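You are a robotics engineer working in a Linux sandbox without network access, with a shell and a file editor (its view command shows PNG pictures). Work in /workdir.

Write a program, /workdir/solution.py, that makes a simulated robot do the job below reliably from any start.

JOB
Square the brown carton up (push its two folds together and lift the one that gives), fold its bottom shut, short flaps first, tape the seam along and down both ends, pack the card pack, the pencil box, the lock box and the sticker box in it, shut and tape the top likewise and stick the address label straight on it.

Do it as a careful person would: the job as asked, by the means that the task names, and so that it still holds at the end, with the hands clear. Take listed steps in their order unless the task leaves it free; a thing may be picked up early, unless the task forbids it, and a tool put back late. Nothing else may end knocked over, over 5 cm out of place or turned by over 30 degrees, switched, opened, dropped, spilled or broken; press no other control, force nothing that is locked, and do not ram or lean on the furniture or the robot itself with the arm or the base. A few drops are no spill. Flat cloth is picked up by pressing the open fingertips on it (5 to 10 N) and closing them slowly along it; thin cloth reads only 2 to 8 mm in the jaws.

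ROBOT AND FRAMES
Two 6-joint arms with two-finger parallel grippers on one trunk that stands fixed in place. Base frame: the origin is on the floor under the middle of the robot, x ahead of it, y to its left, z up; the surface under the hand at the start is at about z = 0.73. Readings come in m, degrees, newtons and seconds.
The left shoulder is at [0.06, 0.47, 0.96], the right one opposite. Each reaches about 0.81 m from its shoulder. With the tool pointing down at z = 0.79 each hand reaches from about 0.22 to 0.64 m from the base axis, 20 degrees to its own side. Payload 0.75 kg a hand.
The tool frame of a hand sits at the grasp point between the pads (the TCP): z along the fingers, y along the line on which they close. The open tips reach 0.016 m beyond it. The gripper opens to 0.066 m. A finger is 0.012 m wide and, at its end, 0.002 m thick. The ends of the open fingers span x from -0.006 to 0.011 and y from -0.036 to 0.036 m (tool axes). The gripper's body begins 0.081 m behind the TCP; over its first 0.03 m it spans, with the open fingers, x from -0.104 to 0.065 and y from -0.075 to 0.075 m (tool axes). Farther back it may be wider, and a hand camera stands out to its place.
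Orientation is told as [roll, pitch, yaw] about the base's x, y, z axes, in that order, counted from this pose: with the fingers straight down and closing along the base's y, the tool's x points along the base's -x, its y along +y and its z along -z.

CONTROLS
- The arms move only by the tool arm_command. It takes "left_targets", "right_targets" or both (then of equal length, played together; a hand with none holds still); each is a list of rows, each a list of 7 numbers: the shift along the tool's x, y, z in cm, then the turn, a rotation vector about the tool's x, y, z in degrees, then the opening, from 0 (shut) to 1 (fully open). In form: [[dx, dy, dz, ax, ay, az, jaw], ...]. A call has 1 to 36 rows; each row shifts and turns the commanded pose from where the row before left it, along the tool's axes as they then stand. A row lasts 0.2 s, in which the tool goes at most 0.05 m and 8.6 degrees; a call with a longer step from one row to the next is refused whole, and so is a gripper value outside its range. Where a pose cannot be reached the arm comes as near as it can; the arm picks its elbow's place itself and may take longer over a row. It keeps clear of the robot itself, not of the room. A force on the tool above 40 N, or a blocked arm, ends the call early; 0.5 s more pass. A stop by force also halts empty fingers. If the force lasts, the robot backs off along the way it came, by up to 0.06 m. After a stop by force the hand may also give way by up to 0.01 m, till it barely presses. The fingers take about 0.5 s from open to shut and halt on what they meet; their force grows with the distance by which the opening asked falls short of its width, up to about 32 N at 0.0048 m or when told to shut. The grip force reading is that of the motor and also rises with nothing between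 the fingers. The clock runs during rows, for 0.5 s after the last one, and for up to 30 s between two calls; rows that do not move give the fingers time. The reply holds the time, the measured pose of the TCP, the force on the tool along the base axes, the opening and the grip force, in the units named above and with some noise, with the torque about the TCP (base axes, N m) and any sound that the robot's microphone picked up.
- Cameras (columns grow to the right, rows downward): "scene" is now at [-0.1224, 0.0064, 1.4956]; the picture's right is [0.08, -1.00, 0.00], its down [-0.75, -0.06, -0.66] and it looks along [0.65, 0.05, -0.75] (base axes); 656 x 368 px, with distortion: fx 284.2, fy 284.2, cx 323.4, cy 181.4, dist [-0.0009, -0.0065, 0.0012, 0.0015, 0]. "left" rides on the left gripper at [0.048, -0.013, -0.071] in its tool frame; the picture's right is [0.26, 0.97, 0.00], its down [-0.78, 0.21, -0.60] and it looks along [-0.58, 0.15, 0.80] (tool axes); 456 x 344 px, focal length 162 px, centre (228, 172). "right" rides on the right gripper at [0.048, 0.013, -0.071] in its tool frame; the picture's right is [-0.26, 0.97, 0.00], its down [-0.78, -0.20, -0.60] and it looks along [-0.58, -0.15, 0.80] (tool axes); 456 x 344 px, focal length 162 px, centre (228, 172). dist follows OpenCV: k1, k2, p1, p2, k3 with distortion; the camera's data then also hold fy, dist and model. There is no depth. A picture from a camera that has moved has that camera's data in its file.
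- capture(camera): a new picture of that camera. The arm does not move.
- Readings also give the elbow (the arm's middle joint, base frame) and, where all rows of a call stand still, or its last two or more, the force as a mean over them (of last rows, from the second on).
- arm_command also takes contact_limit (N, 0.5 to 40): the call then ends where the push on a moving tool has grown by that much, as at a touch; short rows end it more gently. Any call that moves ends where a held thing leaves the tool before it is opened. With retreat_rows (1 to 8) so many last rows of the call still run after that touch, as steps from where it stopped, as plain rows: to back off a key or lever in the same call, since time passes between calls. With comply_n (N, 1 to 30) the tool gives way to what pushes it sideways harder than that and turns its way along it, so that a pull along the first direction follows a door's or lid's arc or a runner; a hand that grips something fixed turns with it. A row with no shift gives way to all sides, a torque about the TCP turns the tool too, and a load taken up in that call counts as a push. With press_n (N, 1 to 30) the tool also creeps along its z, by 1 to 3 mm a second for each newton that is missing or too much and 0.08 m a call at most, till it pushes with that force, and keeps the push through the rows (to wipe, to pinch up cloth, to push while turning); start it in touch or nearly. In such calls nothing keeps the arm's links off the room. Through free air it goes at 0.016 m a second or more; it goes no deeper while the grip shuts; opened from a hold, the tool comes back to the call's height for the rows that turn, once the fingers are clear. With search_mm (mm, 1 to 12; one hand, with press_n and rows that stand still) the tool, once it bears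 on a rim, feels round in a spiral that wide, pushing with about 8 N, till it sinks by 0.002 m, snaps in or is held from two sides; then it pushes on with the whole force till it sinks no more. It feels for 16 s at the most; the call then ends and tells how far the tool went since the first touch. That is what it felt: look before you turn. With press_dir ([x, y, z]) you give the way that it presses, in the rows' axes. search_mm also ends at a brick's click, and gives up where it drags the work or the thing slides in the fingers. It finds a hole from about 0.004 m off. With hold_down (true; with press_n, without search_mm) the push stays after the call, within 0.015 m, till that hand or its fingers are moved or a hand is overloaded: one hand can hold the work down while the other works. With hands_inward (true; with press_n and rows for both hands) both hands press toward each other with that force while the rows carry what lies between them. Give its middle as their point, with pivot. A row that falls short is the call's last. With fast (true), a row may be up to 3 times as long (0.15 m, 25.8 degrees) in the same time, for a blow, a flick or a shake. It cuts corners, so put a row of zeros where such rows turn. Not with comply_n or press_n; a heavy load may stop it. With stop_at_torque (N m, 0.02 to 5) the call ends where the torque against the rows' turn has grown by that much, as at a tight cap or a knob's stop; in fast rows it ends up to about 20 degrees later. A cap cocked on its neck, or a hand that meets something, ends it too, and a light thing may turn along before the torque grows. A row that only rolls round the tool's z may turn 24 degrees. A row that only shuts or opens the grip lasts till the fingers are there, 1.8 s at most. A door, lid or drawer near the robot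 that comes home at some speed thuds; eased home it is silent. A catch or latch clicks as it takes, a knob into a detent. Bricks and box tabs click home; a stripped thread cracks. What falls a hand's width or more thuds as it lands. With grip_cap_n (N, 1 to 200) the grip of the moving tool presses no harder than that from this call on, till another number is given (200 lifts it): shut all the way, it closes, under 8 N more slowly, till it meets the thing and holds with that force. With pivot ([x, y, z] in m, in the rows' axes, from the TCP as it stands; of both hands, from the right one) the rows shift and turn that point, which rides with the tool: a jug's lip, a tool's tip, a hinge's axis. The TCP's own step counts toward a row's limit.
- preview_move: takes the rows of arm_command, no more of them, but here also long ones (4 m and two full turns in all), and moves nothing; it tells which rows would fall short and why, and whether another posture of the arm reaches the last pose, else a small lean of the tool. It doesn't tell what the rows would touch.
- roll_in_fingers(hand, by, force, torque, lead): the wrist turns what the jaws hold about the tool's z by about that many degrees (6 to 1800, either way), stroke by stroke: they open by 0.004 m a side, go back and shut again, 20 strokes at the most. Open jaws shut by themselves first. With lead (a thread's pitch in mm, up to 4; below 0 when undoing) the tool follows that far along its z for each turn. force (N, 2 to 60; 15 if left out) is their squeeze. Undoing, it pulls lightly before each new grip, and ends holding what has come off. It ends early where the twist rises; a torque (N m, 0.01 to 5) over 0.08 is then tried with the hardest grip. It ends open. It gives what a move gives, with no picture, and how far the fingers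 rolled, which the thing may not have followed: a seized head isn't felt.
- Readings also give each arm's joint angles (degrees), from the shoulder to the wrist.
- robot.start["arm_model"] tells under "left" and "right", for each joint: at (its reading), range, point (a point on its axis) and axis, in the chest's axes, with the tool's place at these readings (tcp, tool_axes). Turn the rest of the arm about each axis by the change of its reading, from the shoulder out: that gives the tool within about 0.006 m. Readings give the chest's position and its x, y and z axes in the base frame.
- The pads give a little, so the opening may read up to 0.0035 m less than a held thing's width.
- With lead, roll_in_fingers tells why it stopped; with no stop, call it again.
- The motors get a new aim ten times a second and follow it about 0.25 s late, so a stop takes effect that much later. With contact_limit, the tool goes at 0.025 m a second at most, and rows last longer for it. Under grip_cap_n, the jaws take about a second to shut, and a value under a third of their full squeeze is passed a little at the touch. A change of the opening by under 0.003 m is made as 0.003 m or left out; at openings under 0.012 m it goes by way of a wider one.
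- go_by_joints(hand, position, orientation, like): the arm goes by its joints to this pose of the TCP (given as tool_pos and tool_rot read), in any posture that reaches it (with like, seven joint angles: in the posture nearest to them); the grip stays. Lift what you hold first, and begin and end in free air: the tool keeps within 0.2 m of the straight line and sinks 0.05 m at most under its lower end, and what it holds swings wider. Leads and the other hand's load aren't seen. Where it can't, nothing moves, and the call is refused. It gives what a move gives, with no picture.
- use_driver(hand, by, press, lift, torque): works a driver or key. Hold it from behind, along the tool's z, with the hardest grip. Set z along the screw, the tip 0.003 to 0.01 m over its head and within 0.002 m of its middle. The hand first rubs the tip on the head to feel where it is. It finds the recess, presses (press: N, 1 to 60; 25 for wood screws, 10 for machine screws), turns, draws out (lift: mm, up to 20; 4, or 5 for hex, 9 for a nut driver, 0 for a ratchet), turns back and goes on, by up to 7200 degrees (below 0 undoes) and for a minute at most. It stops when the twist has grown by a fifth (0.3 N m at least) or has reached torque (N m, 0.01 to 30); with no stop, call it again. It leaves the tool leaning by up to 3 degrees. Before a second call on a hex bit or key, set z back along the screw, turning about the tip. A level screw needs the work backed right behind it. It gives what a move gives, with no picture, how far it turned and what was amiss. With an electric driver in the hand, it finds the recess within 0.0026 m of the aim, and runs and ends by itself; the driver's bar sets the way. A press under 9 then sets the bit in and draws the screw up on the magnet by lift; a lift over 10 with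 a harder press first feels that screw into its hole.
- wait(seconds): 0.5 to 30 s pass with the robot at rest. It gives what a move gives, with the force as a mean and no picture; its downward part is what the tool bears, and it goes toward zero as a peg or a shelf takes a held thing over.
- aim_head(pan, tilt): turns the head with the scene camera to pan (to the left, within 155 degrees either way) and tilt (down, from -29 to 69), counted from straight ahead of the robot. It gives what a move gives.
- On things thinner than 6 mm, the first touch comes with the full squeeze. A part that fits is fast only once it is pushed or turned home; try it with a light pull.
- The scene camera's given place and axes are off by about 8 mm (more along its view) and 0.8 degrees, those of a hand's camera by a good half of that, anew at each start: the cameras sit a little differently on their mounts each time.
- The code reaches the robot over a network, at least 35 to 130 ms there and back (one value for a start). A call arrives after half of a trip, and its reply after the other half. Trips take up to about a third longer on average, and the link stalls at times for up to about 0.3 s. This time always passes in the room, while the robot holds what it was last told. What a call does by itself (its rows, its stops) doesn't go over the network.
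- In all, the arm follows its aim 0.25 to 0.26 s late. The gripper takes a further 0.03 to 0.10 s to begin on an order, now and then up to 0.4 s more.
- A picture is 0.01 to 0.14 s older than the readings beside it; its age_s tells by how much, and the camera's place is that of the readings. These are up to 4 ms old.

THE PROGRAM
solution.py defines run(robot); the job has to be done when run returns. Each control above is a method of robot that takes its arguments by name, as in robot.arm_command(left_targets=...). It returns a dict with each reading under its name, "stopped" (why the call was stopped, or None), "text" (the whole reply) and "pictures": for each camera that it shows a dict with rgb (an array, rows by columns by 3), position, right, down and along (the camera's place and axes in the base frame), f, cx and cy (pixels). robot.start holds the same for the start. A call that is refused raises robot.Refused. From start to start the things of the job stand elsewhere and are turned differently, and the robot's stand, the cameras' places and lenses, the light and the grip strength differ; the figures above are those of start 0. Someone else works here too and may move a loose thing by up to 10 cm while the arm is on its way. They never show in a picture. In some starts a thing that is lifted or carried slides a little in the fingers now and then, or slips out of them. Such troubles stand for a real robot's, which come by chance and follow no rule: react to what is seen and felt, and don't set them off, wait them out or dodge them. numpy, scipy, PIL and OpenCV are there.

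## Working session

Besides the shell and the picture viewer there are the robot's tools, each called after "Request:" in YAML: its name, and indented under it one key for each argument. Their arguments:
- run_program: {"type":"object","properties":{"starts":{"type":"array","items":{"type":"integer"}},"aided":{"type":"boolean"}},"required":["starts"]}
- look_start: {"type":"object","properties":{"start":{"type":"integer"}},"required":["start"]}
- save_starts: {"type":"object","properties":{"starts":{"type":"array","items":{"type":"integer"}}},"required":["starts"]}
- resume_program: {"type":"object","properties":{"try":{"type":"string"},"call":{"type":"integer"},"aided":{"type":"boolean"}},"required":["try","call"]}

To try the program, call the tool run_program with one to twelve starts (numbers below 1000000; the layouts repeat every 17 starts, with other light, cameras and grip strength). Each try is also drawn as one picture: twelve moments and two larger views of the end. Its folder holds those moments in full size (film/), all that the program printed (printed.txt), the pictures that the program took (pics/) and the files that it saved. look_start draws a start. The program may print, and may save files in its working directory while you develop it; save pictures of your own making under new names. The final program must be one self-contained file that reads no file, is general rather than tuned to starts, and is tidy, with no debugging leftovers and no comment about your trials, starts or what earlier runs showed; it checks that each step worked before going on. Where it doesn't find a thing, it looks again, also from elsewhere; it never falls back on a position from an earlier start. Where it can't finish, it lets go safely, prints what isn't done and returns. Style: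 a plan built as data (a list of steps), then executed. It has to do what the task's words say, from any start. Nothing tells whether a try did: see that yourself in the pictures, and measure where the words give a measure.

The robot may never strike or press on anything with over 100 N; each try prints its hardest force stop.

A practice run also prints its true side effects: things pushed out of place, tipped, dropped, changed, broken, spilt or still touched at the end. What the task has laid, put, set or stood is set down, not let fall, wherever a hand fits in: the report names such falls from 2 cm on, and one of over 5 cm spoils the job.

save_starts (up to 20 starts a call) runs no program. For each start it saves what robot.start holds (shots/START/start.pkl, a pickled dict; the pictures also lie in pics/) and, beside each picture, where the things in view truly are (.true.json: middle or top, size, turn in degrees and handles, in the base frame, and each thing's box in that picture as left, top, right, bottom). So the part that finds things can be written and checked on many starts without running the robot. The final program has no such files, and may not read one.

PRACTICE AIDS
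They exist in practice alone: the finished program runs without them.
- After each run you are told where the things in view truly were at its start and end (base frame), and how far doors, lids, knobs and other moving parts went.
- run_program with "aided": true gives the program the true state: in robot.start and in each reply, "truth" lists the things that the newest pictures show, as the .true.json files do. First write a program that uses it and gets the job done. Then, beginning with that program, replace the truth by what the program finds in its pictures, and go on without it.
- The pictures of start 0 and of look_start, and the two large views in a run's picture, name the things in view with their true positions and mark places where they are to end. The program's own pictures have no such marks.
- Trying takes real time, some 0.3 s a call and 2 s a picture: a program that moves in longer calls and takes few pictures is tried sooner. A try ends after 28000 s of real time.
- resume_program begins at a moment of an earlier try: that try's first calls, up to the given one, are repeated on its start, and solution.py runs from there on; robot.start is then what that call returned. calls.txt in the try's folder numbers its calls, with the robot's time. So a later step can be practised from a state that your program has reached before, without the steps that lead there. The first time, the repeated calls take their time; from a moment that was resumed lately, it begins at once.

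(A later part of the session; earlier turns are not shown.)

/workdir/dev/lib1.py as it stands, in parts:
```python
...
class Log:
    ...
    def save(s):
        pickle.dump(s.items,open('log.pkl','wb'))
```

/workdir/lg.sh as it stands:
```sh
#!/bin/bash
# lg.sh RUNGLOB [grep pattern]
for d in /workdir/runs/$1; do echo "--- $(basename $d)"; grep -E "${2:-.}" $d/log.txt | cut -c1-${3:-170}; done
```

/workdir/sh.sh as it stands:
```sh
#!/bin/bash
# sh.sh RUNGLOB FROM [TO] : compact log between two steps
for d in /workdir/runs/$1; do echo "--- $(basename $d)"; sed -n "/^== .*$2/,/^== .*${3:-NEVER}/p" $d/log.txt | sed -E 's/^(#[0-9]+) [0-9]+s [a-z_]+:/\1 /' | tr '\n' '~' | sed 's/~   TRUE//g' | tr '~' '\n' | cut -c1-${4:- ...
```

```bash
cd /workdir && for s in 14 0 1 5; do ./sh.sh "106_start$s" "bottom's long" "take" 170 | grep -E "^---|swing|move l" | sed -n '1p;6,16p'; done
```

```text
--- 106_start14
#120 swing_flaps r 395,-221,967 e 5,2,12 F 4,2,10 g 2.4 |   BBF=38 FBF=-11 LBF=84 LW=88 RBF=88 at 400,-100,856 yaw 50
#122 swing_flaps l 346,-21,940 e 5,-5,20 F 1,3,10 g 2.4 |   BBF=49 FBF=-13 LBF=86 LW=90 RBF=87 at 398,-102,853 yaw 50
#124 swing_flaps l 351,-20,944 e 11,3,15 F 3,1,9 g 41.1 |   BBF=57 FBF=-12 LBF=87 LW=90 RBF=88 at 396,-106,851 yaw 50
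#126 swing_flaps l 350,-22,925 e 8,-1,17 F 2,1,15 g 40.0 |   BBF=90 FBF=-11 FTF=9 LBF=90 LW=89 RBF=90 at 396,-106,851 yaw 50
#128 move l 355,-16,914 e 7,-11,35 F 2,-3,25 g 5.3 | 
#129 swing_flaps r 365,-170,973 e 4,-5,1 F -4,-8,-1 g 18.3 | l 356,-14,914 e 11,-6,35 F -1,5,24 g 5.5 |   BBF=90 FBF=5 FTF=10 LBF=90 LW=89 RBF=90 at 394,-106,852 yaw 51
#131 swing_flaps r 389,-142,967 e 5,-6,2 F 1,-3,7 g 31.0 | l 357,-14,915 e 19,-2,35 F 1,5,22 g 5.9 |   BBF=90 FBF=33 FTF=7 LBF=90 LW=87 RBF=90 at 399,-102,852 yaw 54
#133 swing_flaps r 407,-122,922 e 10,-1,12 F 3,-1,13 g 33.4 | l 361,-13,914 e 13,-7,36 F 1,2,23 g 5.5 |   BBF=90 FBF=90 FTF=5 LBF=90 LW=87 RBF=90 at 402,-100,851 yaw 54
#137 move l 370,-78,918 e 6,3,4 F -2,4,4 g 8.1 | 
#138 move l 371,-78,913 e 14,-7,46 F 1,-0,24 g 3.3 | 
--- 106_start0
#91 swing_flaps r 386,-206,964 e 5,1,10 F 6,4,7 g 2.3 |   BBF=39 FBF=-12 LBF=85 LW=89 RBF=87 at 378,-88,854 yaw 60
#93 swing_flaps l 303,-16,938 e 5,-4,17 F 1,3,10 g 2.3 |   BBF=49 BTF=2 FBF=-13 LBF=87 LW=90 RBF=87 at 376,-89,851 yaw 60
#95 swing_flaps l 309,-14,943 e 11,4,12 F 3,1,10 g 41.6 |   BBF=56 FBF=-10 LBF=87 LW=89 RBF=88 at 375,-94,851 yaw 60
#97 swing_flaps l 309,-17,925 e 9,1,16 F 2,5,17 g 39.3 |   BBF=90 BTF=-2 FBF=-10 LBF=90 LW=89 RBF=90 at 374,-96,851 yaw 60
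#99 move l 310,-13,914 e 7,-12,33 F 1,-1,26 g 6.3 | 
#100 swing_flaps r 347,-162,972 e 5,-6,-0 F -3,-6,-1 g 18.1 | l 311,-12,914 e 10,-10,33 F 2,2,23 g 6.5 |   BBF=90 FBF=6 LBF=90 LW=88 RBF=90 at 374,-96,851 yaw 61
#102 swing_flaps r 365,-129,966 e 6,-8,1 F 0,-5,6 g 30.4 | l 312,-11,915 e 16,-5,32 F 1,6,23 g 6.9 |   BBF=90 FBF=35 LBF=90 LW=87 RBF=90 at 377,-92,852 yaw 62
#104 swing_flaps r 379,-107,922 e 8,-1,11 F -2,-4,14 g 33.4 | l 315,-9,915 e 12,-8,33 F 3,4,27 g 6.5 |   BBF=90 FBF=90 FTF=4 LBF=90 LW=87 RBF=90 at 379,-90,851 yaw 62
#108 move l 339,-72,917 e 7,4,3 F -2,4,4 g 8.4 | 
#109 move l 340,-70,914 e 17,-6,44 F 2,-1,24 g 5.0 | 
--- 106_start1
#152 swing_flaps r 396,-221,965 e 5,1,11 F 5,2,9 g 2.2 |   BBF=39 FBF=-12 LBF=84 LW=88 RBF=88 at 377,-96,854 yaw 60
#154 swing_flaps l 314,-29,939 e 6,-2,18 F 1,8,9 g 2.4 |   BBF=50 FBF=-14 LBF=86 LW=89 RBF=88 at 376,-97,851 yaw 60
#156 swing_flaps l 320,-30,941 e 12,3,11 F 4,-2,7 g 39.4 |   BBF=64 FBF=-12 FTF=8 LBF=87 LW=88 RBF=89 at 375,-100,851 yaw 60
#158 swing_flaps l 321,-31,927 e 11,1,19 F 2,3,16 g 38.7 |   BBF=90 BTF=-2 FBF=-11 LBF=90 LW=87 RBF=90 at 374,-103,851 yaw 60
#160 move l 322,-28,916 e 8,-12,37 F -1,-1,21 g 5.5 | 
#161 swing_flaps r 355,-174,968 e 3,-4,-4 F -1,-4,-1 g 17.8 | l 322,-27,916 e 11,-9,37 F 2,-0,23 g 5.3 |   BBF=90 FBF=3 LBF=90 LW=87 RBF=90 at 374,-103,851 yaw 61
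#163 swing_flaps r 374,-142,966 e 5,-6,0 F 0,-3,6 g 32.3 | l 324,-26,917 e 19,-5,36 F 3,4,22 g 5.7 |   BBF=90 FBF=32 LBF=90 LW=87 RBF=90 at 377,-100,851 yaw 62
#165 swing_flaps r 386,-119,921 e 5,1,10 F -1,-2,15 g 35.2 | l 325,-24,917 e 12,-9,37 F 3,2,25 g 5.5 |   BBF=90 FBF=90 FTF=5 LBF=90 LW=87 RBF=90 at 378,-98,851 yaw 62
#169 move l 343,-79,917 e 5,5,3 F -4,5,4 g 7.3 | 
#170 move l 343,-78,915 e 14,-5,46 F 2,-1,23 g 4.2 | 
--- 106_start5
#166 swing_flaps r 385,-235,967 e 4,3,12 F 5,3,8 g 2.5 |   BBF=37 FBF=-12 LBF=82 LW=87 RBF=88 at 372,-111,853 yaw 55
#168 swing_flaps l 316,-41,939 e 2,-4,19 F 0,4,10 g 2.5 |   BBF=48 FBF=-14 LBF=85 LW=87 RBF=89 at 370,-112,851 yaw 55
#170 swing_flaps l 324,-38,944 e 9,5,15 F 2,2,10 g 42.3 |   BBF=48 BTF=-4 FBF=-8 LBF=84 LW=87 RBF=89 at 367,-118,851 yaw 55
#172 swing_flaps l 321,-43,924 e 5,-1,16 F 0,3,15 g 39.5 |   BBF=90 BTF=-5 FBF=-6 LBF=90 LW=87 RBF=90 at 365,-120,851 yaw 55
#174 move l 324,-38,914 e 3,-12,36 F -1,0,23 g 5.9 | 
#175 swing_flaps r 350,-188,972 e 3,-5,-0 F -5,-8,-1 g 18.8 | l 325,-37,914 e 7,-9,35 F 1,3,23 g 5.9 |   BBF=90 FBF=5 LBF=90 LW=87 RBF=90 at 365,-119,851 yaw 56
#177 swing_flaps r 370,-158,966 e 3,-7,1 F -0,-4,5 g 31.4 | l 326,-36,914 e 14,-5,34 F 5,2,24 g 6.7 |   BBF=90 FBF=34 LBF=90 LW=87 RBF=90 at 369,-117,851 yaw 57
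#179 swing_flaps r 384,-135,921 e 5,1,9 F -0,-1,14 g 34.4 | l 328,-34,914 e 7,-8,36 F 1,2,25 g 6.2 |   BBF=90 FBF=90 FTF=5 LBF=90 LW=87 RBF=90 at 370,-115,851 yaw 57
#183 move l 337,-95,918 e 4,3,4 F 0,4,4 g 9.0 | 
#184 move l 337,-94,912 e 12,-6,45 F -2,2,24 g 4.2 | 
```

```bash
cd /workdir && cat src/20_arm.py; ls runs/106_start2 runs/106_start2/pics | head -40; cat dev/pics.py
```

```text
# ---------------------------------------------------------------- the arms' build

SIDE = {"left": -1.0, "right": 1.0}
OTHER = {"left": "right", "right": "left"}
UPPER_ARM, FOREARM, HAND, ELBOW_BEND = 0.3059, 0.3, 0.1997, 11.31
JOINT_RANGE = np.array([[-175, 175], [-104, 70], [2, 158], [-175, 175], [6, 126], [-175, 175]], float)
JOINT_GIVE = np.array([0.6, 0.22, 0.3, 0.9, 0.35, 2.5])  # degrees per N m
JOINT_FLEX = np.array([0.0, 0.1, 0.0, 0.6, 0.0, 0.0])  # the same, but hidden from the motors
JOINT_LAG = np.array([0.26, 0.5, 0.5, 0.15, 0.13, 0.37])  # friction keeps a joint this far behind
JOINT_SAG = np.array([0.0, 1.87, 2.08, 4.3, 3.2, 0.0])  # degrees per metre of lever of the hand's own weight
WIDE_OPEN = 0.066
HAND_BODY = np.array([[x, y, -depth] for x, half, depths in (
    (0.065, 0.03, (0.055, 0.09)), (0.04, 0.03, (0.055,)), (-0.104, 0.025, (0.089, 0.12)), (-0.082, 0.025, (0.089,)),
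    (-0.06, 0.025, (0.089, 0.12)), (0.02, 0.075, (0.081, 0.111)), (-0.02, 0.075, (0.081, 0.111)), (0.03, 0.04, (0.081,)),
    (-0.03, 0.04, (0.081,)), (0.035, 0.035, (0.14, 0.17, 0.2)), (-0.035, 0.035, (0.14, 0.17, 0.2)))
    for y in (-half, 0, half) for depth in depths])


def shoulder(hand):
    return np.array([0.06, -0.47 * SIDE[hand], 0.96])


def chain(hand, joints):
    """The tool's pose, and a point and the axis of each joint."""
    side, top = SIDE[hand], shoulder(hand)
    waist = Rz(side * joints[0])
    elbow = top + UPPER_ARM * (waist @ Ry(joints[1] + ELBOW_BEND))[:, 2]
    fore = waist @ Ry(joints[1] + joints[2])
    wrist = elbow + FOREARM * fore[:, 2]
    bent = fore @ Rz(side * joints[3]) @ Ry(joints[4])
    tool = bent @ Rz(side * joints[5])
    axes = np.array([side * Z, waist[:, 1], waist[:, 1], side * fore[:, 2], bent[:, 1], side * tool[:, 2]])
    return T(wrist + HAND * tool[:, 2], tool), np.array([top, top, elbow, wrist, wrist, wrist]), axes


def pose_at(hand, joints):
    return chain(hand, joints)[0]


def joints_for(hand, pose):
    """The joints that give this pose, or the nearest to it, and how many degrees they have to spare."""
    side = SIDE[hand]
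    wrist = pose[:3, 3] - HAND * pose[:3, 2] - shoulder(hand)
    reach = np.linalg.norm(wrist)
    cosine = min(1.0, (reach ** 2 - UPPER_ARM ** 2 - FOREARM ** 2) / (2 * UPPER_ARM * FOREARM))
    elbow = np.arccos(max(cosine, -1))
    lean = np.arctan2(np.hypot(*wrist[:2]), wrist[2]) - np.arctan2(FOREARM * np.sin(elbow), UPPER_ARM + FOREARM * cosine)
    waist, lean, elbow = np.degrees([np.arctan2(wrist[1], wrist[0]), lean, elbow])
    rest = (Rz(waist) @ Ry(lean + elbow)).T @ pose[:3, :3]
    roll, bend, spin = np.degrees([np.arctan2(rest[1, 2], rest[0, 2]), np.arccos(np.clip(rest[2, 2], -1, 1)),
                                   np.arctan2(rest[2, 1], -rest[2, 0])])
    joints = np.array([side * waist, lean - ELBOW_BEND, elbow + ELBOW_BEND, side * roll, bend, side * spin])
    spare = min((joints - JOINT_RANGE[:, 0]).min(), (JOINT_RANGE[:, 1] - joints).min(), (0.602 - reach) * 600)
    return joints, spare


def joint_torques(hand, joints, force, on_tool):
    """What a force on a point of the tool does to the joints."""
    pose, points, axes = chain(hand, joints)
    return np.cross(axes, app(pose, on_tool) - points) @ np.asarray(force, float)


def pressing(hand, pose, push, on_tool=(0, 0, 0.016)):
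    """The aim that keeps the soft arm at this pose while it pushes with this force."""
    joints, spare = joints_for(hand, pose)
    if spare < -3:
        return pose
    return pose_at(hand, joints + (JOINT_GIVE + JOINT_FLEX) * joint_torques(hand, joints, push, on_tool))


def finger_points(jaw):
    half = jaw * WIDE_OPEN / 2
    return np.array([[x * (0.006 + 0.28 * back), side * (half + 0.003 + 0.27 * back), 0.016 - back]
                     for back in np.linspace(0, 0.072, 5) for x in (-1, 1) for side in (-1, 1)])


def hand_points(pose, jaw):
    return app(pose, np.vstack([HAND_BODY, finger_points(jaw)]))


def forearm_points(hand, joints):
    elbow, wrist = chain(hand, joints)[1][2:4]
    return elbow + (wrist - elbow) * np.linspace(0, 1, 9)[:, None]


def off_the_robot(points):
    """How far points keep from the plate that the arms stand on."""
    return np.maximum(points[..., 0] - 0.185, points[..., 2] - 0.86).min()


runs/106_start2:
calls.txt
film
film.png
log.pkl
log.txt
marks.pkl
pics
printed.txt
solution.py

runs/106_start2/pics:
000_left.json
000_left.png
000_right.json
000_right.png
000_scene.json
000_scene.png
006_scene.json
006_scene.png
008_left.json
008_left.png
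009_right.json
009_right.png
012_left.json
012_left.png
013_right.json
013_right.png
017_left.json
017_left.png
018_right.json
018_right.png
022_left.json
022_left.png
023_right.json
023_right.png
026_left.json
026_left.png
027_right.json
027_right.png
import sys,glob
from PIL import Image
# pics.py RUNGLOB cam last_n [x0,y0,x1,y1] [cols] [skip]
d=glob.glob('/workdir/runs/'+sys.argv[1])[0]; cam=sys.argv[2]
fs=sorted(glob.glob(f'{d}/pics/*_{cam}.png')) if cam!='film' else sorted(glob.glob(f'{d}/film/*.png'))
sel=sys.argv[3]
fs=fs[-int(sel):] if sel.isdigit() else eval('fs['+sel+']')
box=eval(sys.argv[4]) if len(sys.argv)>4 and sys.argv[4]!='-' else None
cols=int(sys.argv[5]) if len(sys.argv)>5 else min(3,len(fs))
ims=[Image.open(f).crop(box) if box else Image.open(f) for f in fs]
w=min(1400//cols,ims[0].width*4); h=w*ims[0].height//ims[0].width
W=Image.new('RGB',(w*cols,h*((len(ims)+cols-1)//cols)))
for i,m in enumerate(ims): W.paste(m.resize((w,h),Image.LANCZOS),((i%cols)*w,(i//cols)*h))
W.save('/workdir/v/a.png'); print([f.split('/')[-1] for f in fs],W.size)
```

```bash
cd /workdir && ./sh.sh '106_start1' "pack the sticker" NEVER 190 | grep -vE "travel|settle" | tail -32 | head -24; ./lg.sh '106_start[05]' 'red |Trouble' 200 | head -30; ./lg.sh '106_start14' 'red ' 200;  tail -22 runs/106_start14/log.txt | cut -c1-150
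```

```text
#413 move l 589,206,747 e 1,-1,8 F -9,5,13 g 53.0 | 
#414 grip l 591,210,748 e 4,3,9 F -8,5,14 g 66.0 | 
#415 move l 569,218,790 e -3,1,-5 F 7,-4,-2 g 66.0 | 
#422 move l 595,202,751 e 3,1,-1 F -10,5,1 g 66.0 | 
#423 grip l 598,200,751 e 5,-2,-1 F 4,-1,1 g 53.0 | 
#424 move l 587,206,788 e -1,1,-10 F 10,-5,-3 g 53.0 | 
#428 move l 389,36,924 e 4,3,-1 F -6,8,-2 g 53.0 | 
#430 move l 384,22,816 e -1,-11,17 F -1,-3,17 g 53.0 | 
#433 move l 379,28,781 e -4,-9,8 F 1,-13,27 g 53.5 | 
#434 grip l 378,30,778 e -5,-7,5 F -1,-10,28 g 65.6 | 
#435 move l 392,52,884 e 7,19,-41 F -1,1,-3 g 66.0 |   BBF=90 BTF=-26 FBF=90 FTF=-26 LBF=90 LTF=30 LW=87 at 370,30,854 yaw -33
   OWN at 358,-12,-31 skew 1 flaps -28,-2,-25,3
== 436 [18] fold the top's short flaps
#438 move l 420,86,890 e 5,3,-1 F 1,-1,2 g 66.0 | r 304,-101,892 e -1,0,0 F 1,1,2 g 66.0 | 
#439 grip l 419,86,886 e 4,4,-5 F 4,-2,3 g 12.3 | r 303,-103,889 e -2,-2,-3 F -2,-3,-0 g 0.0 | 
#440 grip l 418,87,886 e 3,4,-5 F -2,2,0 g 66.0 | r 302,-103,889 e -2,-2,-3 F 0,-1,0 g 66.0 | 
#441 move l 423,89,937 e 5,1,-4 F -1,1,-4 g 66.0 | r 301,-106,938 e -0,0,-3 F 0,1,-3 g 66.0 | 
Trouble in the step 'fold the top's short flaps': a flap is not between the fingers at trouble BTF=-26 FBF=90 FTF=-26 LBF=90 LTF=30 LW=87 at 374,37,777 yaw -33
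#443 move l 427,91,937 e 4,1,1 F -9,6,-1 g 66.0 | r 302,-107,939 e 0,-0,0 F -1,-2,-1 g 66.0 | 
#444 move l 432,96,993 e 2,2,-4 F -6,6,-4 g 66.0 | r 299,-110,998 e 0,1,-1 F 1,-0,-3 g 66.0 | 
   OWN at 370,32,-32 skew 0 flaps -28,21,-22,3 0.049 False
== 451 [18] fold the top's short flaps
Trouble in the step 'fold the top's short flaps': the left arm cannot reach [0.416 0.106 0.901] that way at trouble BTF=-26 FTF=-26 LBF=90 LTF=30 LW=87 RBF=90 at 374,37,777 yaw -33
#454 move l 422,117,942 e 3,-0,-1 F -4,2,0 g 66.0 | r 311,-59,946 e 0,0,0 F -4,-6,-2 g 66.0 | 
--- 106_start0
   red right [-0. -1. -0.] [ nan  nan 0.26]
   red scene [0. 0. 1.] [0.25 0.24 0.23 0.24 0.23 0.2  0.19 0.16 0.13 0.09 0.06 0.02]
   red left [0. 0. 1.] [nan nan nan nan nan nan nan nan nan nan nan nan]
   red scene [0. 1. 0.] [0.2  0.29 0.29]
   red left [0. 1. 0.] [nan nan nan]
Trouble in the step 'check the bottom's strip': the strip has bare places (far end, seam, near end: [np.int64(0), np.int64(1), np.int64(0)])
   TRUE recovered BBF=90 FBF=90 LBF=90 LW=88
Trouble in the step 'tape the bottom': the carton has given way under the roller
   TRUE recovered BBF=90 FBF=90 LBF=90 LW=88 |roller 37,-132,23 t 85 gz 27,0 H -40,-21,-0 0,-48,-0 M 0.09
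Trouble in the step 'tape the bottom': the carton has given way under the roller
   TRUE recovered BBF=90 FBF=90 LBF=90 LW=88 at 301,-238,772 yaw 109 |roller 54,-130,23 t 84 gz 17,0 H -39,-22,-2 0,-48,-0 M 0.01
Trouble in the step 'tape the bottom': the left arm cannot reach [ 0.274 -0.123  0.931] that way
--- 106_start5
Trouble in the step 'square the carton up': the carton has not stayed open
   TRUE recovered LW=2
   red right [-0. -1. -0.] [nan nan nan]
   red scene [0. 0. 1.] [0.24 0.24 0.22 0.2  0.19 0.16 0.13 0.11 0.08 0.05 0.04 0.02]
   red left [0. 0. 1.] [nan nan nan nan nan nan nan nan nan nan nan nan]
   red scene [0. 1. 0.] [0.04 0.24 0.24]
   red left [0. 1. 0.] [nan nan nan]
Trouble in the step 'check the bottom's strip': the strip has bare places (far end, seam, near end: [np.int64(0), np.int64(3), np.int64(1)])
   TRUE recovered BBF=90 FBF=90 LBF=90 LW=88 at 369,-105,772 yaw 57
Trouble in the step 'tape the bottom': the carton has given way under the roller
   TRUE recovered BBF=90 FBF=90 LBF=90 LW=88 at 300,-168,772 yaw 89 |roller 30,-133,20 t 84 gz 32,0 H -45,-12,-3 -1,-55,-0 M 0.10
Trouble in the step 'tape the bottom': a move was stopped by a force
   TRUE recovered BBF=90 BW=92 FBF=90 LBF=90 RW=88 |roller 75,-106,166 t 26 gz -4,22 H -63,-19,-7 13,-40,-37 M -1.03
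Trouble in the step 'tape the bottom': the left arm cannot reach [ 0.145 -0.269  0.916] that way
--- 106_start14
   red right [-0. -1. -0.] [nan nan nan]
   red scene [0. 0. 1.] [0.28 0.27 0.27 0.24 0.23 0.2  0.19 0.16 0.15 0.13 0.1  0.07]
   red left [0. 0. 1.] [nan nan nan nan nan nan nan nan nan nan nan nan]
   red scene [0. 1. 0.] [0.3  0.28 0.28]
   red left [0. 1. 0.] [nan nan nan]
   red right [-0. -1. -0.] [nan nan nan]
   red scene [0. 0. 1.] [0.27 0.27 0.24 0.22 0.21 0.19 0.17 0.15 0.12 0.1  0.09 0.08]
   red left [0. 0. 1.] [nan nan nan nan nan nan nan nan nan nan nan nan]
   red scene [0. 1. 0.] [0.28 0.28 0.26]
   red left [0. 1. 0.] [nan nan nan]
   TRUE recovered BTF=90 FTF=90 LTF=90 LW=88
    fit = Fit(views, lambda values: carton_shape(state(values)), [*carton.spot, carton.skew, *carton.flaps],
              [shift, shift, shift * 400, skew, *np.broadcast_to(flaps, 4)])
  File "solution.py", line 422, in __init__
    self.refine()
    ~~~~~~~~~~~^^
  File "solution.py", line 467, in refine
    here, slopes = self.slopes(parts)
                   ~~~~~~~~~~~^^^^^^^
  File "solution.py", line 435, in slopes
    return here, np.array([(shifts(self.values + step) - here) * 20 for step in np.diag(self.spread / 20)]).T
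                            ~~~~~~^^^^^^^^^^^^^^^^^^^^
  File "solution.py", line 432, in shifts
    return np.concatenate([pieces.shift(edges, places[k]) for k, pieces in parts])
                           ~~~~~~~~~~~~^^^^^^^^^^^^^^^^^^
  File "solution.py", line 396, in shift
    middle = self.view.pixels(self.points(edges).mean(1), place)
                              ~~~~~~~~~~~^^^^^^^
  File "solution.py", line 388, in points
    start, end = edges[self.edge, :1], edges[self.edge, 1:2]
                 ~~~~~^^^^^^^^^^^^^^^
IndexError: index 27 is out of bounds for axis 0 with size 24
real 1659
```

```bash
cd /workdir && cat src/30_vision.py | sed -n 1,175p; grep -n "check the bottom" -A6 runs/106_start5/log.txt | head -12 | cut -c1-120; ls runs/106_start5/pics | grep png | tail -40 | tr '\n' ' '
```

```text
# ---------------------------------------------------------------- pictures and edge fitting

CELL = 0.004
GRID = np.stack(np.meshgrid(np.arange(0.17, 0.87, CELL), np.arange(-0.76, 0.6, CELL), TABLE, indexing="ij"), -1)[:, :, 0]
TABLE_MIDDLE = GRID[30:112:2, 45:260:2]
WOOD = np.array([0.0, 0.25, 0.27])
Colour = namedtuple("Colour", "hue width palest deepest darkest lightest", defaults=(9.0, -1.0, 9.0))


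def camera_place(picture):
    axes = np.array([picture["right"], picture["down"], picture["along"]], float).T
    u, _, v = np.linalg.svd(axes)
    return T(picture["position"], u @ v)


class View:
    """A picture and where its camera stood; free marks what is not the robot, body what is neither wood nor card."""

    def __init__(self, picture, place):
        self.place, self.rgb = place, np.asarray(picture["rgb"])
        self.focal = np.array([picture["f"], picture.get("fy", picture["f"])], float)
        self.centre = np.array([picture["cx"], picture["cy"]], float) - 0.5
        self.lens = np.array(picture.get("dist", np.zeros(5)), float)
        r, g, b = np.moveaxis(np.log(self.rgb.astype(np.float32) + 12), 2, 0)
        self.tones = np.dstack([(r + g + b) / 3, 1.5 * (r - g), 1.0 * (g - b)])
        soft = cv2.GaussianBlur(self.rgb, (0, 0), 1).astype(np.float32)
        top, low = soft.max(2), soft.min(2)
        robot = ((top < 100) & (top - low < 9 + 0.12 * top)).astype(np.uint8)
        robot = cv2.morphologyEx(robot, cv2.MORPH_OPEN, np.ones((5, 5), np.uint8))
        self.free = 1 - cv2.dilate(robot, np.ones((3, 3), np.uint8)).astype(np.float32)
        self.wood = self.wood_tones()
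        self.body = np.clip(np.linalg.norm((self.tones - self.wood)[..., 1:], axis=2) / 0.1 - 1.1, 0, 1)

    def pixels(self, points, place=None):
        local = app(inv(self.place if place is None else place), points)
        x, y = np.moveaxis(local[..., :2] / np.maximum(local[..., 2:], 1e-3), -1, 0)
        k1, k2, p1, p2, k3 = self.lens
        r2 = np.minimum(x * x + y * y, 4)
        gain = 1 + r2 * (k1 + r2 * (k2 + r2 * k3))
        bent = [x * gain + 2 * p1 * x * y + p2 * (r2 + 2 * x * x), y * gain + 2 * p2 * x * y + p1 * (r2 + 2 * y * y)]
        return np.stack(bent, -1) * self.focal + self.centre

    def on_level(self, pixels, height):
        """The points at this height that the pixels show."""
        matrix = np.array([[self.focal[0], 0, self.centre[0]], [0, self.focal[1], self.centre[1]], [0, 0, 1]])
        flat = cv2.undistortPoints(np.array(pixels, np.float64).reshape(-1, 1, 2), matrix, self.lens)[:, 0]
        rays = np.c_[flat, np.ones(len(flat))] @ self.place[:3, :3].T
        return self.place[:3, 3] + rays * ((height - self.place[2, 3]) / np.minimum(rays[:, 2:], -1e-3))

    def sample(self, image, pixels):
        grid = np.asarray(pixels, np.float32)
        flat = grid.reshape(-1, grid.shape[-2], 2)
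        got = cv2.remap(image, flat, None, cv2.INTER_LINEAR, borderValue=0)
        return got.reshape(grid.shape[:-1] + image.shape[2:])

    def plan(self, image, height, grid=GRID):
        """The image as seen from above, if all in it lay at this height."""
        return self.sample(image, self.pixels(grid + (height - TABLE) * Z))

    def wood_tones(self):
        """The wood in the middle of the table is the measure of all colours."""
        shown = self.plan(self.free, TABLE, TABLE_MIDDLE) > 0.9
        tones = self.plan(self.tones, TABLE, TABLE_MIDDLE)[shown] if shown.sum() > 200 else self.tones[self.free > 0]
        return np.median(tones, axis=0) if len(tones) else np.zeros(3, np.float32)

    def painted(self, colour):
        """1 where a pixel has this colour, else 0."""
        light, red, yellow = np.moveaxis(cv2.GaussianBlur(self.tones, (0, 0), 0.6) - self.wood + WOOD, 2, 0)
        depth, hue = np.hypot(red, yellow), np.degrees(np.arctan2(yellow, red))
        right = (np.abs(wrap(hue - colour.hue)) <= colour.width) & (depth >= colour.palest) & (depth < colour.deepest)
        return (right & (light > colour.darkest) & (light < colour.lightest)).astype(np.float32)

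    @cached_property
    def smooth(self):
        """1 where the picture shows neither an edge nor the wood's grain."""
        light = gaussian_filter1d(self.tones[..., 0], 2, axis=1)
        grain = np.hypot(*(order ** 1.2 * gaussian_filter1d(light, 1.1, axis=0, order=order) for order in (1, 2)))
        wood = self.plan(grain, TABLE, TABLE_MIDDLE)[self.plan(self.free, TABLE, TABLE_MIDDLE) > 0.9]
        return (grain < 0.35 * np.median(wood)).astype(np.float32)

    def smooth_share(self, faces):
        """How much of these faces looks smooth, as card does."""
        mask = np.zeros_like(self.free)
        for face in faces:
            cv2.fillConvexPoly(mask, self.pixels(face).clip(-2000, 2000).astype(np.int32), 1.0)
        return (mask * self.free * self.smooth).sum() / ((mask * self.free).sum() + 1)

    def uncover(self, points):
        """Tells that what is dark between these points is not the robot."""
        if (app(inv(self.place), points)[:, 2] > 0.03).all():
            hull = cv2.convexHull(self.pixels(points).clip(-2000, 2000).astype(np.int32))
            cv2.fillConvexPoly(self.free, hull, 1.0)
            cv2.polylines(self.free, [hull], True, 1.0, 9)

    def edge_strength(self, ends, inside, reach):
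        """For each short line: how much of an edge or dark streak runs beside it, pixel by pixel, 0 to 1."""
        run = ends[:, 1] - ends[:, 0]
        normal = run[:, ::-1] * [-1, 1] / np.linalg.norm(run, axis=1, keepdims=True)
        along = ends[:, None, 0] + run[:, None] * np.linspace(0.05, 0.95, 10)[:, None]
        grid = along[:, :, None] + normal[:, None, None] * np.arange(-reach - 3, reach + 4)[:, None]
        tones = self.sample(self.tones, grid).mean(1)
        step = gaussian_filter1d(tones, 1.1, axis=1, order=1) * 1.1
        streak = gaussian_filter1d(tones[..., 0], 1.1, axis=1, order=2).clip(0) * 1.5
        energy = np.sqrt((step ** 2).sum(2) + streak ** 2)
        entering = gaussian_filter1d(self.sample(self.body, grid).mean(1), 1.5, axis=1, order=1) * inside[:, None]
        likely = np.where(inside[:, None] == 0, 1, np.clip(entering * 7, 0, 1))
        energy = np.where(inside[:, None] == 0, energy, np.linalg.norm(step * [0.4, 1, 1], axis=2))
        hidden = maximum_filter1d(1 - self.sample(self.free, grid).mean(1), 5, axis=1) > 0.05
        return normal, (likely * energy / (energy + 0.014))[:, 3:-3], hidden[:, 3:-3]


def covered(eye, points, faces):
    """Which points lie behind one of the faces (parallelograms), seen from the eye."""
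    if not len(faces):
        return np.zeros(len(points), bool)
    corner, u, v = faces[:, 0], faces[:, 1] - faces[:, 0], faces[:, 3] - faces[:, 0]
    normal = np.cross(u, v)
    rays = points - eye
    share = ((corner - eye) * normal).sum(1) / (rays @ normal.T + 1e-12)
    hit = eye + rays[:, None] * share[..., None] - corner
    area = (normal ** 2).sum(1)
    a, b = (hit * np.cross(v, normal)).sum(2) / area, (hit * np.cross(normal, u)).sum(2) / area
    before = (1 - share) * np.linalg.norm(rays, axis=1)[:, None] > 0.005
    return (before & (share > 0) & (a > 0) & (a < 1) & (b > 0) & (b < 1)).any(1)


class Pieces:
    """The edges of a shape that a view should show, cut into short lines.

    An edge is its two ends and two more points. For the edge of a coloured body these lie on its two faces,
    and it counts only as part of the body's outline; for any other edge they repeat its ends.
    """

    def __init__(self, view, shape, place=None, length=14):
        self.view = view
        edges, faces = shape
        place = view.place if place is None else place
        spans = np.linalg.norm(np.diff(view.pixels(edges[:, :2], place), axis=1)[:, 0], axis=1)
        rays = edges - place[:3, 3]
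        sides = np.sign(np.round((np.cross(rays[:, 0], rays[:, 1])[:, None] * rays[:, 2:]).sum(2), 9))
        counts = np.clip(np.minimum(spans / length, np.linalg.norm(edges[:, 1] - edges[:, 0], axis=1) / 0.018), 1, 12).astype(int)
        self.edge = np.repeat(np.arange(len(edges)), counts)
        self.share = np.concatenate([0.04 + 0.92 * (np.arange(n)[:, None] + [0, 1]) / n for n in counts])
        points = self.points(edges)
        ends = view.pixels(points, place)
        height, width = view.free.shape
        keep = ((ends > 2) & (ends < [width - 3, height - 3])).all((1, 2))
        keep &= (sides[:, 0] == sides[:, 1])[self.edge]
        keep &= (app(inv(place), points)[..., 2] > 0.03).all(1) & (np.linalg.norm(ends[:, 1] - ends[:, 0], axis=1) > 4)
        keep &= ~covered(place[:3, 3], points.reshape(-1, 3), faces).reshape(-1, 2).any(1)
        self.edge, self.share, self.ends = self.edge[keep], self.share[keep], ends[keep]
        self.inside = sides[self.edge, 0]

    def points(self, edges):
        start, end = edges[self.edge, :1], edges[self.edge, 1:2]
        return start + (end - start) * self.share[..., None]

    def look(self, reach):
        self.normal, self.strength, self.hidden = self.view.edge_strength(self.ends, self.inside, reach)

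    def shift(self, edges, place=None):
        """How far each piece has gone across itself, in pixels, when the edges lie like this."""
        middle = self.view.pixels(self.points(edges).mean(1), place)
        return ((middle - self.ends.mean(1)) * self.normal).sum(1)

    def nearest_edges(self):
        """Where the edge beside each piece lies, and how much to trust it."""
        self.look(4)
        strength = np.where(self.hidden, 0, self.strength)
        peak = (strength[:, 1:-1] >= strength[:, :-2]) & (strength[:, 1:-1] >= strength[:, 2:])
        at = (strength[:, 1:-1] * peak * np.exp(-np.arange(-3, 4) ** 2 / 40)).argmax(1) + 1
        rows = np.arange(len(at))
        left, top, right = (self.strength[rows, at + k] for k in (-1, 0, 1))
        self.found = at - 4 + np.clip((right - left) / np.maximum(4 * top - 2 * left - 2 * right, 1e-6), -0.5, 0.5)
        self.trust = np.clip((top - 0.25) / 0.35, 0, 1) * peak[rows, at - 1] * ~self.hidden[rows, at]
211:== 268 [11] check the bottom's strip
212-#270 478s look_at:travel r 542,-206,906 e -2,2,1 F -10,-4,-0 g 65.5 | 
213-   red right [-0. -1. -0.] [nan nan nan]
214-   red scene [0. 0. 1.] [0.24 0.24 0.22 0.2  0.19 0.16 0.13 0.11 0.08 0.05 0.04 0.02]
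215-   red left [0. 0. 1.] [nan nan nan nan nan nan nan nan nan nan nan nan]
216-   red scene [0. 1. 0.] [0.04 0.24 0.24]
217-   red left [0. 1. 0.] [nan nan nan]
--
219:Trouble in the step 'check the bottom's strip': the strip has bare places (far end, seam, near end: [np.int64(0), np
220-   TRUE at trouble BBF=90 FBF=90 LBF=90 LW=88 RBF=90 at 369,-105,851 yaw 57
221-   TRUE recovered BBF=90 FBF=90 LBF=90 LW=88 at 369,-105,772 yaw 57
222-   OWN at 367,-106,57 skew -5 flaps 59,89,28,38 0.122 False
293_scene.png 294_left.png 295_right.png 297_scene.png 298_scene.png 299_left.png 300_right.png 301_scene.png 303_scene.png 304_right.png 311_scene.png 313_right.png 314_scene.png 320_scene.png 324_scene.png 325_left.png 326_right.png 327_scene.png 329_right.png 330_scene.png 340_scene.png 342_scene.png 344_scene.png 347_scene.png 352_scene.png 354_scene.png 356_scene.png 358_scene.png 360_scene.png 364_scene.png 366_scene.png 368_scene.png 370_scene.png 372_scene.png 376_scene.png 377_left.png 378_right.png 379_scene.png 382_right.png 383_scene.png 
```

```bash
cd /workdir && sed -n 175,249p src/30_vision.py; ls runs/106_start5/pics | grep png | grep -E "^2[67]" | tr '\n' ' '; python3 - <<'E'
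from PIL import Image
import glob
d='/workdir/runs/106_start5/pics/'
fs=sorted(glob.glob(d+'27[0-4]_*.png')); print(fs)
W=Image.new('RGB',(1400,700))
sc=[f for f in fs if 'scene' in f][0]; r=[f for f in fs if 'right' in f][0]
W.paste(Image.open(sc).crop((240,90,440,290)).resize((700,700),Image.LANCZOS),(0,0))
W.paste(Image.open(r).resize((700,528),Image.LANCZOS),(700,0))
W.save('/workdir/v/a.png')
E
```

```text
        self.trust = np.clip((top - 0.25) / 0.35, 0, 1) * peak[rows, at - 1] * ~self.hidden[rows, at]


class Fit:
    """Numbers that lay a shape's edges on the edges seen in the views."""

    def __init__(self, views, shape, guess, spread, places=None, start=None, rounds=3):
        self.views, self.shape = views, shape
        self.places = places or (lambda values: [view.place for view in views])
        self.guess, self.spread = np.array(guess, float), np.array(spread, float)
        self.values, self.score, self.seen, self.doubt = self.guess if start is None else start, 0.0, 0, self.spread
        for narrow in (1.0, 0.35) if start is None else ():
            self.search(narrow)
        for _ in range(rounds):
            self.refine()

    def cut(self):
        shape = self.shape(self.values)
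        return [(k, pieces) for k, place in enumerate(self.places(self.values))
                for pieces in [Pieces(self.views[k], shape, place)] if len(pieces.edge)]

    def slopes(self, parts):
        def shifts(values):
            edges, places = self.shape(values)[0], self.places(values)
            return np.concatenate([pieces.shift(edges, places[k]) for k, pieces in parts])

        here = shifts(self.values)
        return here, np.array([(shifts(self.values + step) - here) * 20 for step in np.diag(self.spread / 20)]).T

    def search(self, narrow):
        parts = self.cut()
        if not parts:
            return
        for _, pieces in parts:
            pieces.look(1)
        here, slopes = self.slopes(parts)
        reach = int(np.clip(2.5 * narrow * np.percentile(np.linalg.norm(slopes, axis=1), 85), 5, 70))
        for _, pieces in parts:
            pieces.look(reach)
        strength = np.concatenate([np.where(pieces.hidden, 0.4, pieces.strength) for _, pieces in parts])
        random = np.random.default_rng(0)
        rows, start = np.arange(len(here)), (self.values - self.guess) / self.spread
        best, width = np.zeros((1, len(start))), narrow
        for blur in np.geomspace(max(reach / 10, 1), 0.7, 6):
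            soft = gaussian_filter1d(maximum_filter1d(strength, 1 + 2 * int(blur / 1.5), axis=1), blur, axis=1)
            soft[:, [0, -1]] = 0.25
            tries = best[random.integers(len(best), size=3000)]
            tries = np.vstack([best, tries + random.normal(size=tries.shape) * width * (random.random(tries.shape) < 0.7)])
            at = np.clip(np.rint(tries @ slopes.T + here + reach), 0, 2 * reach).astype(int)
            merit = soft[rows, at].sum(1) - 0.25 * ((tries + start) ** 2).sum(1)
            best, width = tries[np.argsort(-merit)[:40]], width * 0.55
        self.values = self.values + best[0] * self.spread

    def refine(self):
        parts = self.parts = self.cut()
        if not parts:
            return
        for _, pieces in parts:
            pieces.nearest_edges()
        here, slopes = self.slopes(parts)
        wanted = np.concatenate([pieces.found for _, pieces in parts]) - here
        trust = np.concatenate([pieces.trust for _, pieces in parts])
        start, step = (self.values - self.guess) / self.spread, np.zeros(len(self.guess))
        for _ in range(6):
            miss = wanted - slopes @ step
            weight = trust / (1 + (miss / 0.9) ** 2)
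            normal = slopes.T @ (slopes * weight[:, None]) + np.eye(len(step))
            step = np.linalg.solve(normal, slopes.T @ (weight * wanted) - start)
        self.values = self.values + step * self.spread
        self.doubt = np.sqrt(np.diag(np.linalg.inv(normal))) * self.spread
        shown = ~np.concatenate([pieces.hidden[:, 4] for _, pieces in parts])
        self.seen = int(shown.sum())
        self.score = float((trust * np.exp(-(miss / 1.6) ** 2)).sum() / (self.seen + 2))


260_scene.png 262_scene.png 264_scene.png 273_scene.png 275_scene.png 277_scene.png ['/workdir/runs/106_start5/pics/273_scene.png']Traceback (most recent call last):
  File "<stdin>", line 6, in <module>
IndexError: list index out of range
```

View /workdir/v/a.png

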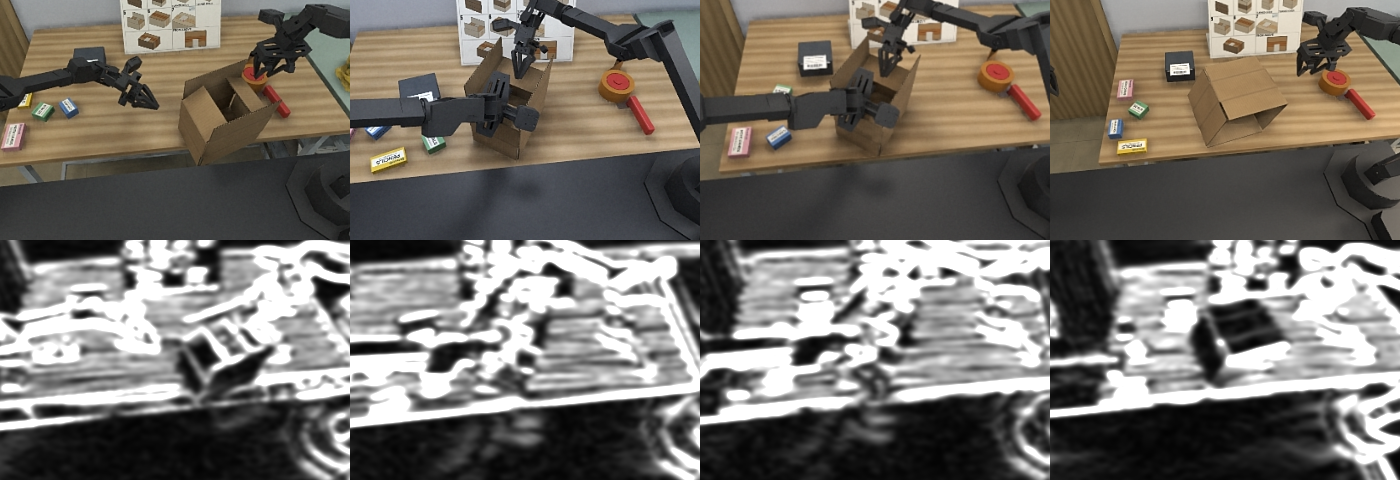

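```bash
cd /workdir && python3 - <<'E'
from PIL import Image
d='/workdir/runs/106_start5/pics/'
W=Image.new('RGB',(1400,620))
W.paste(Image.open(d+'293_scene.png').crop((240,90,440,290)).resize((620,620),Image.LANCZOS),(0,0))
W.paste(Image.open(d+'295_right.png').resize((780,588),Image.LANCZOS),(620,0))
W.save('/workdir/v/a.png')
E
sed -n 1,40p dev/src.py; grep -n capture runs/106_start5/calls.txt | sed -n '60,64p' | cut -c1-120
```

```text
import glob as _g
for _f in sorted(_g.glob('/workdir/src/*.py')): exec(compile(open(_f).read(),_f,'exec'))
import pickle,json,glob,os,sys,time
np.set_printoptions(precision=3,suppress=True,linewidth=190)
def read(r,h): return T(r[h+'_tool_pos'],Rotation.from_euler('xyz',r[h+'_tool_rot'],degrees=True).as_matrix()@DOWN)
from PIL import Image
def load(run):
    """list of (call, camera, picture, reply)"""
    d=glob.glob('/workdir/runs/'+run)[0]; out=[]; last={}; J={}
    for f in sorted(glob.glob(d+'/pics/*.json')): J[f]=json.load(open(f))
    used=set()
    for i,(n,k,r) in enumerate(x for x in pickle.load(open(d+"/log.pkl","rb")) if x[0]!='joints'):
        last=r={**last,**r}
        for c,p in r['pictures'].items():
            f=[x for x,j in J.items() if x not in used and x.endswith(c+'.json') and np.allclose(j['position'],p['position'],atol=1e-4) and abs(j.get('age_s',0)-p.get('age_s',0))<1e-4]
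            if f: used.add(f[0]); out.append((i,c,dict(p,rgb=np.array(Image.open(f[0].replace('.json','.png')).convert('RGB'))),r))
    return out
def draw(view,shape,place=None,s=2,crop=None,mask=False):
    im=view.rgb.copy()
    if mask: im[view.free<.5]=(im[view.free<.5]*.5+[0,0,90]).astype(np.uint8)
    im=cv2.resize(im,None,fx=s,fy=s,interpolation=cv2.INTER_CUBIC); P=Pieces(view,shape,place)
    if len(P.edge):
        P.nearest_edges()
        for e,f,t,h in zip(P.ends,P.found,P.trust,P.hidden[:,4]):
            a,b=((e+.5)*s-.5)*16; a,b=a*.75+b*.25,a*.25+b*.75
            cv2.line(im,tuple(a.astype(int)),tuple(b.astype(int)),(0,120,255) if h else (0,255,0) if t>.4 and abs(f)<1.5 else (255,0,0),1,cv2.LINE_AA,4)
    if crop: im=im[int(crop[1]*s):int(crop[3]*s),int(crop[0]*s):int(crop[2]*s)]
    return im
def sheet(ims,cols,name='a'):
    h=max(i.shape[0] for i in ims); w=max(i.shape[1] for i in ims); ims=[np.pad(i,((0,h-i.shape[0]),(0,w-i.shape[1]),(0,0))) for i in ims]; ims+=[ims[0]*0]*(-len(ims)%cols)
    Image.fromarray(np.vstack([np.hstack(ims[i:i+cols]) for i in range(0,len(ims),cols)])).save(f'/workdir/v/{name}.png')
SURVEYS={int(d.split('start')[1])%17:os.path.basename(d) for d in sorted(glob.glob('/workdir/runs/071_*'))+sorted(glob.glob('/workdir/runs/07[23]_*'))}
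def truth_of(L):
    tr={}
    for i,c,p,r in L:
        for t in r.get('truth',[]): tr[t['name']]=t
    return tr
def true_spots(tr):
    o={n:np.array([*tr[n]['centre'][:2],tr[n]['yaw']]) for n in ITEMS}
    c=tr['brown carton inside']; o['flat']=np.array([*(np.array(c['top'])+Rz(c['yaw']+90)@[.04,0,0])[:2],c['yaw']+90])
171:171 342.0 s capture
173:173 344.2 s capture
176:176 349.8 s capture
178:178 352.4 s capture
180:180 356.2 s capture
```

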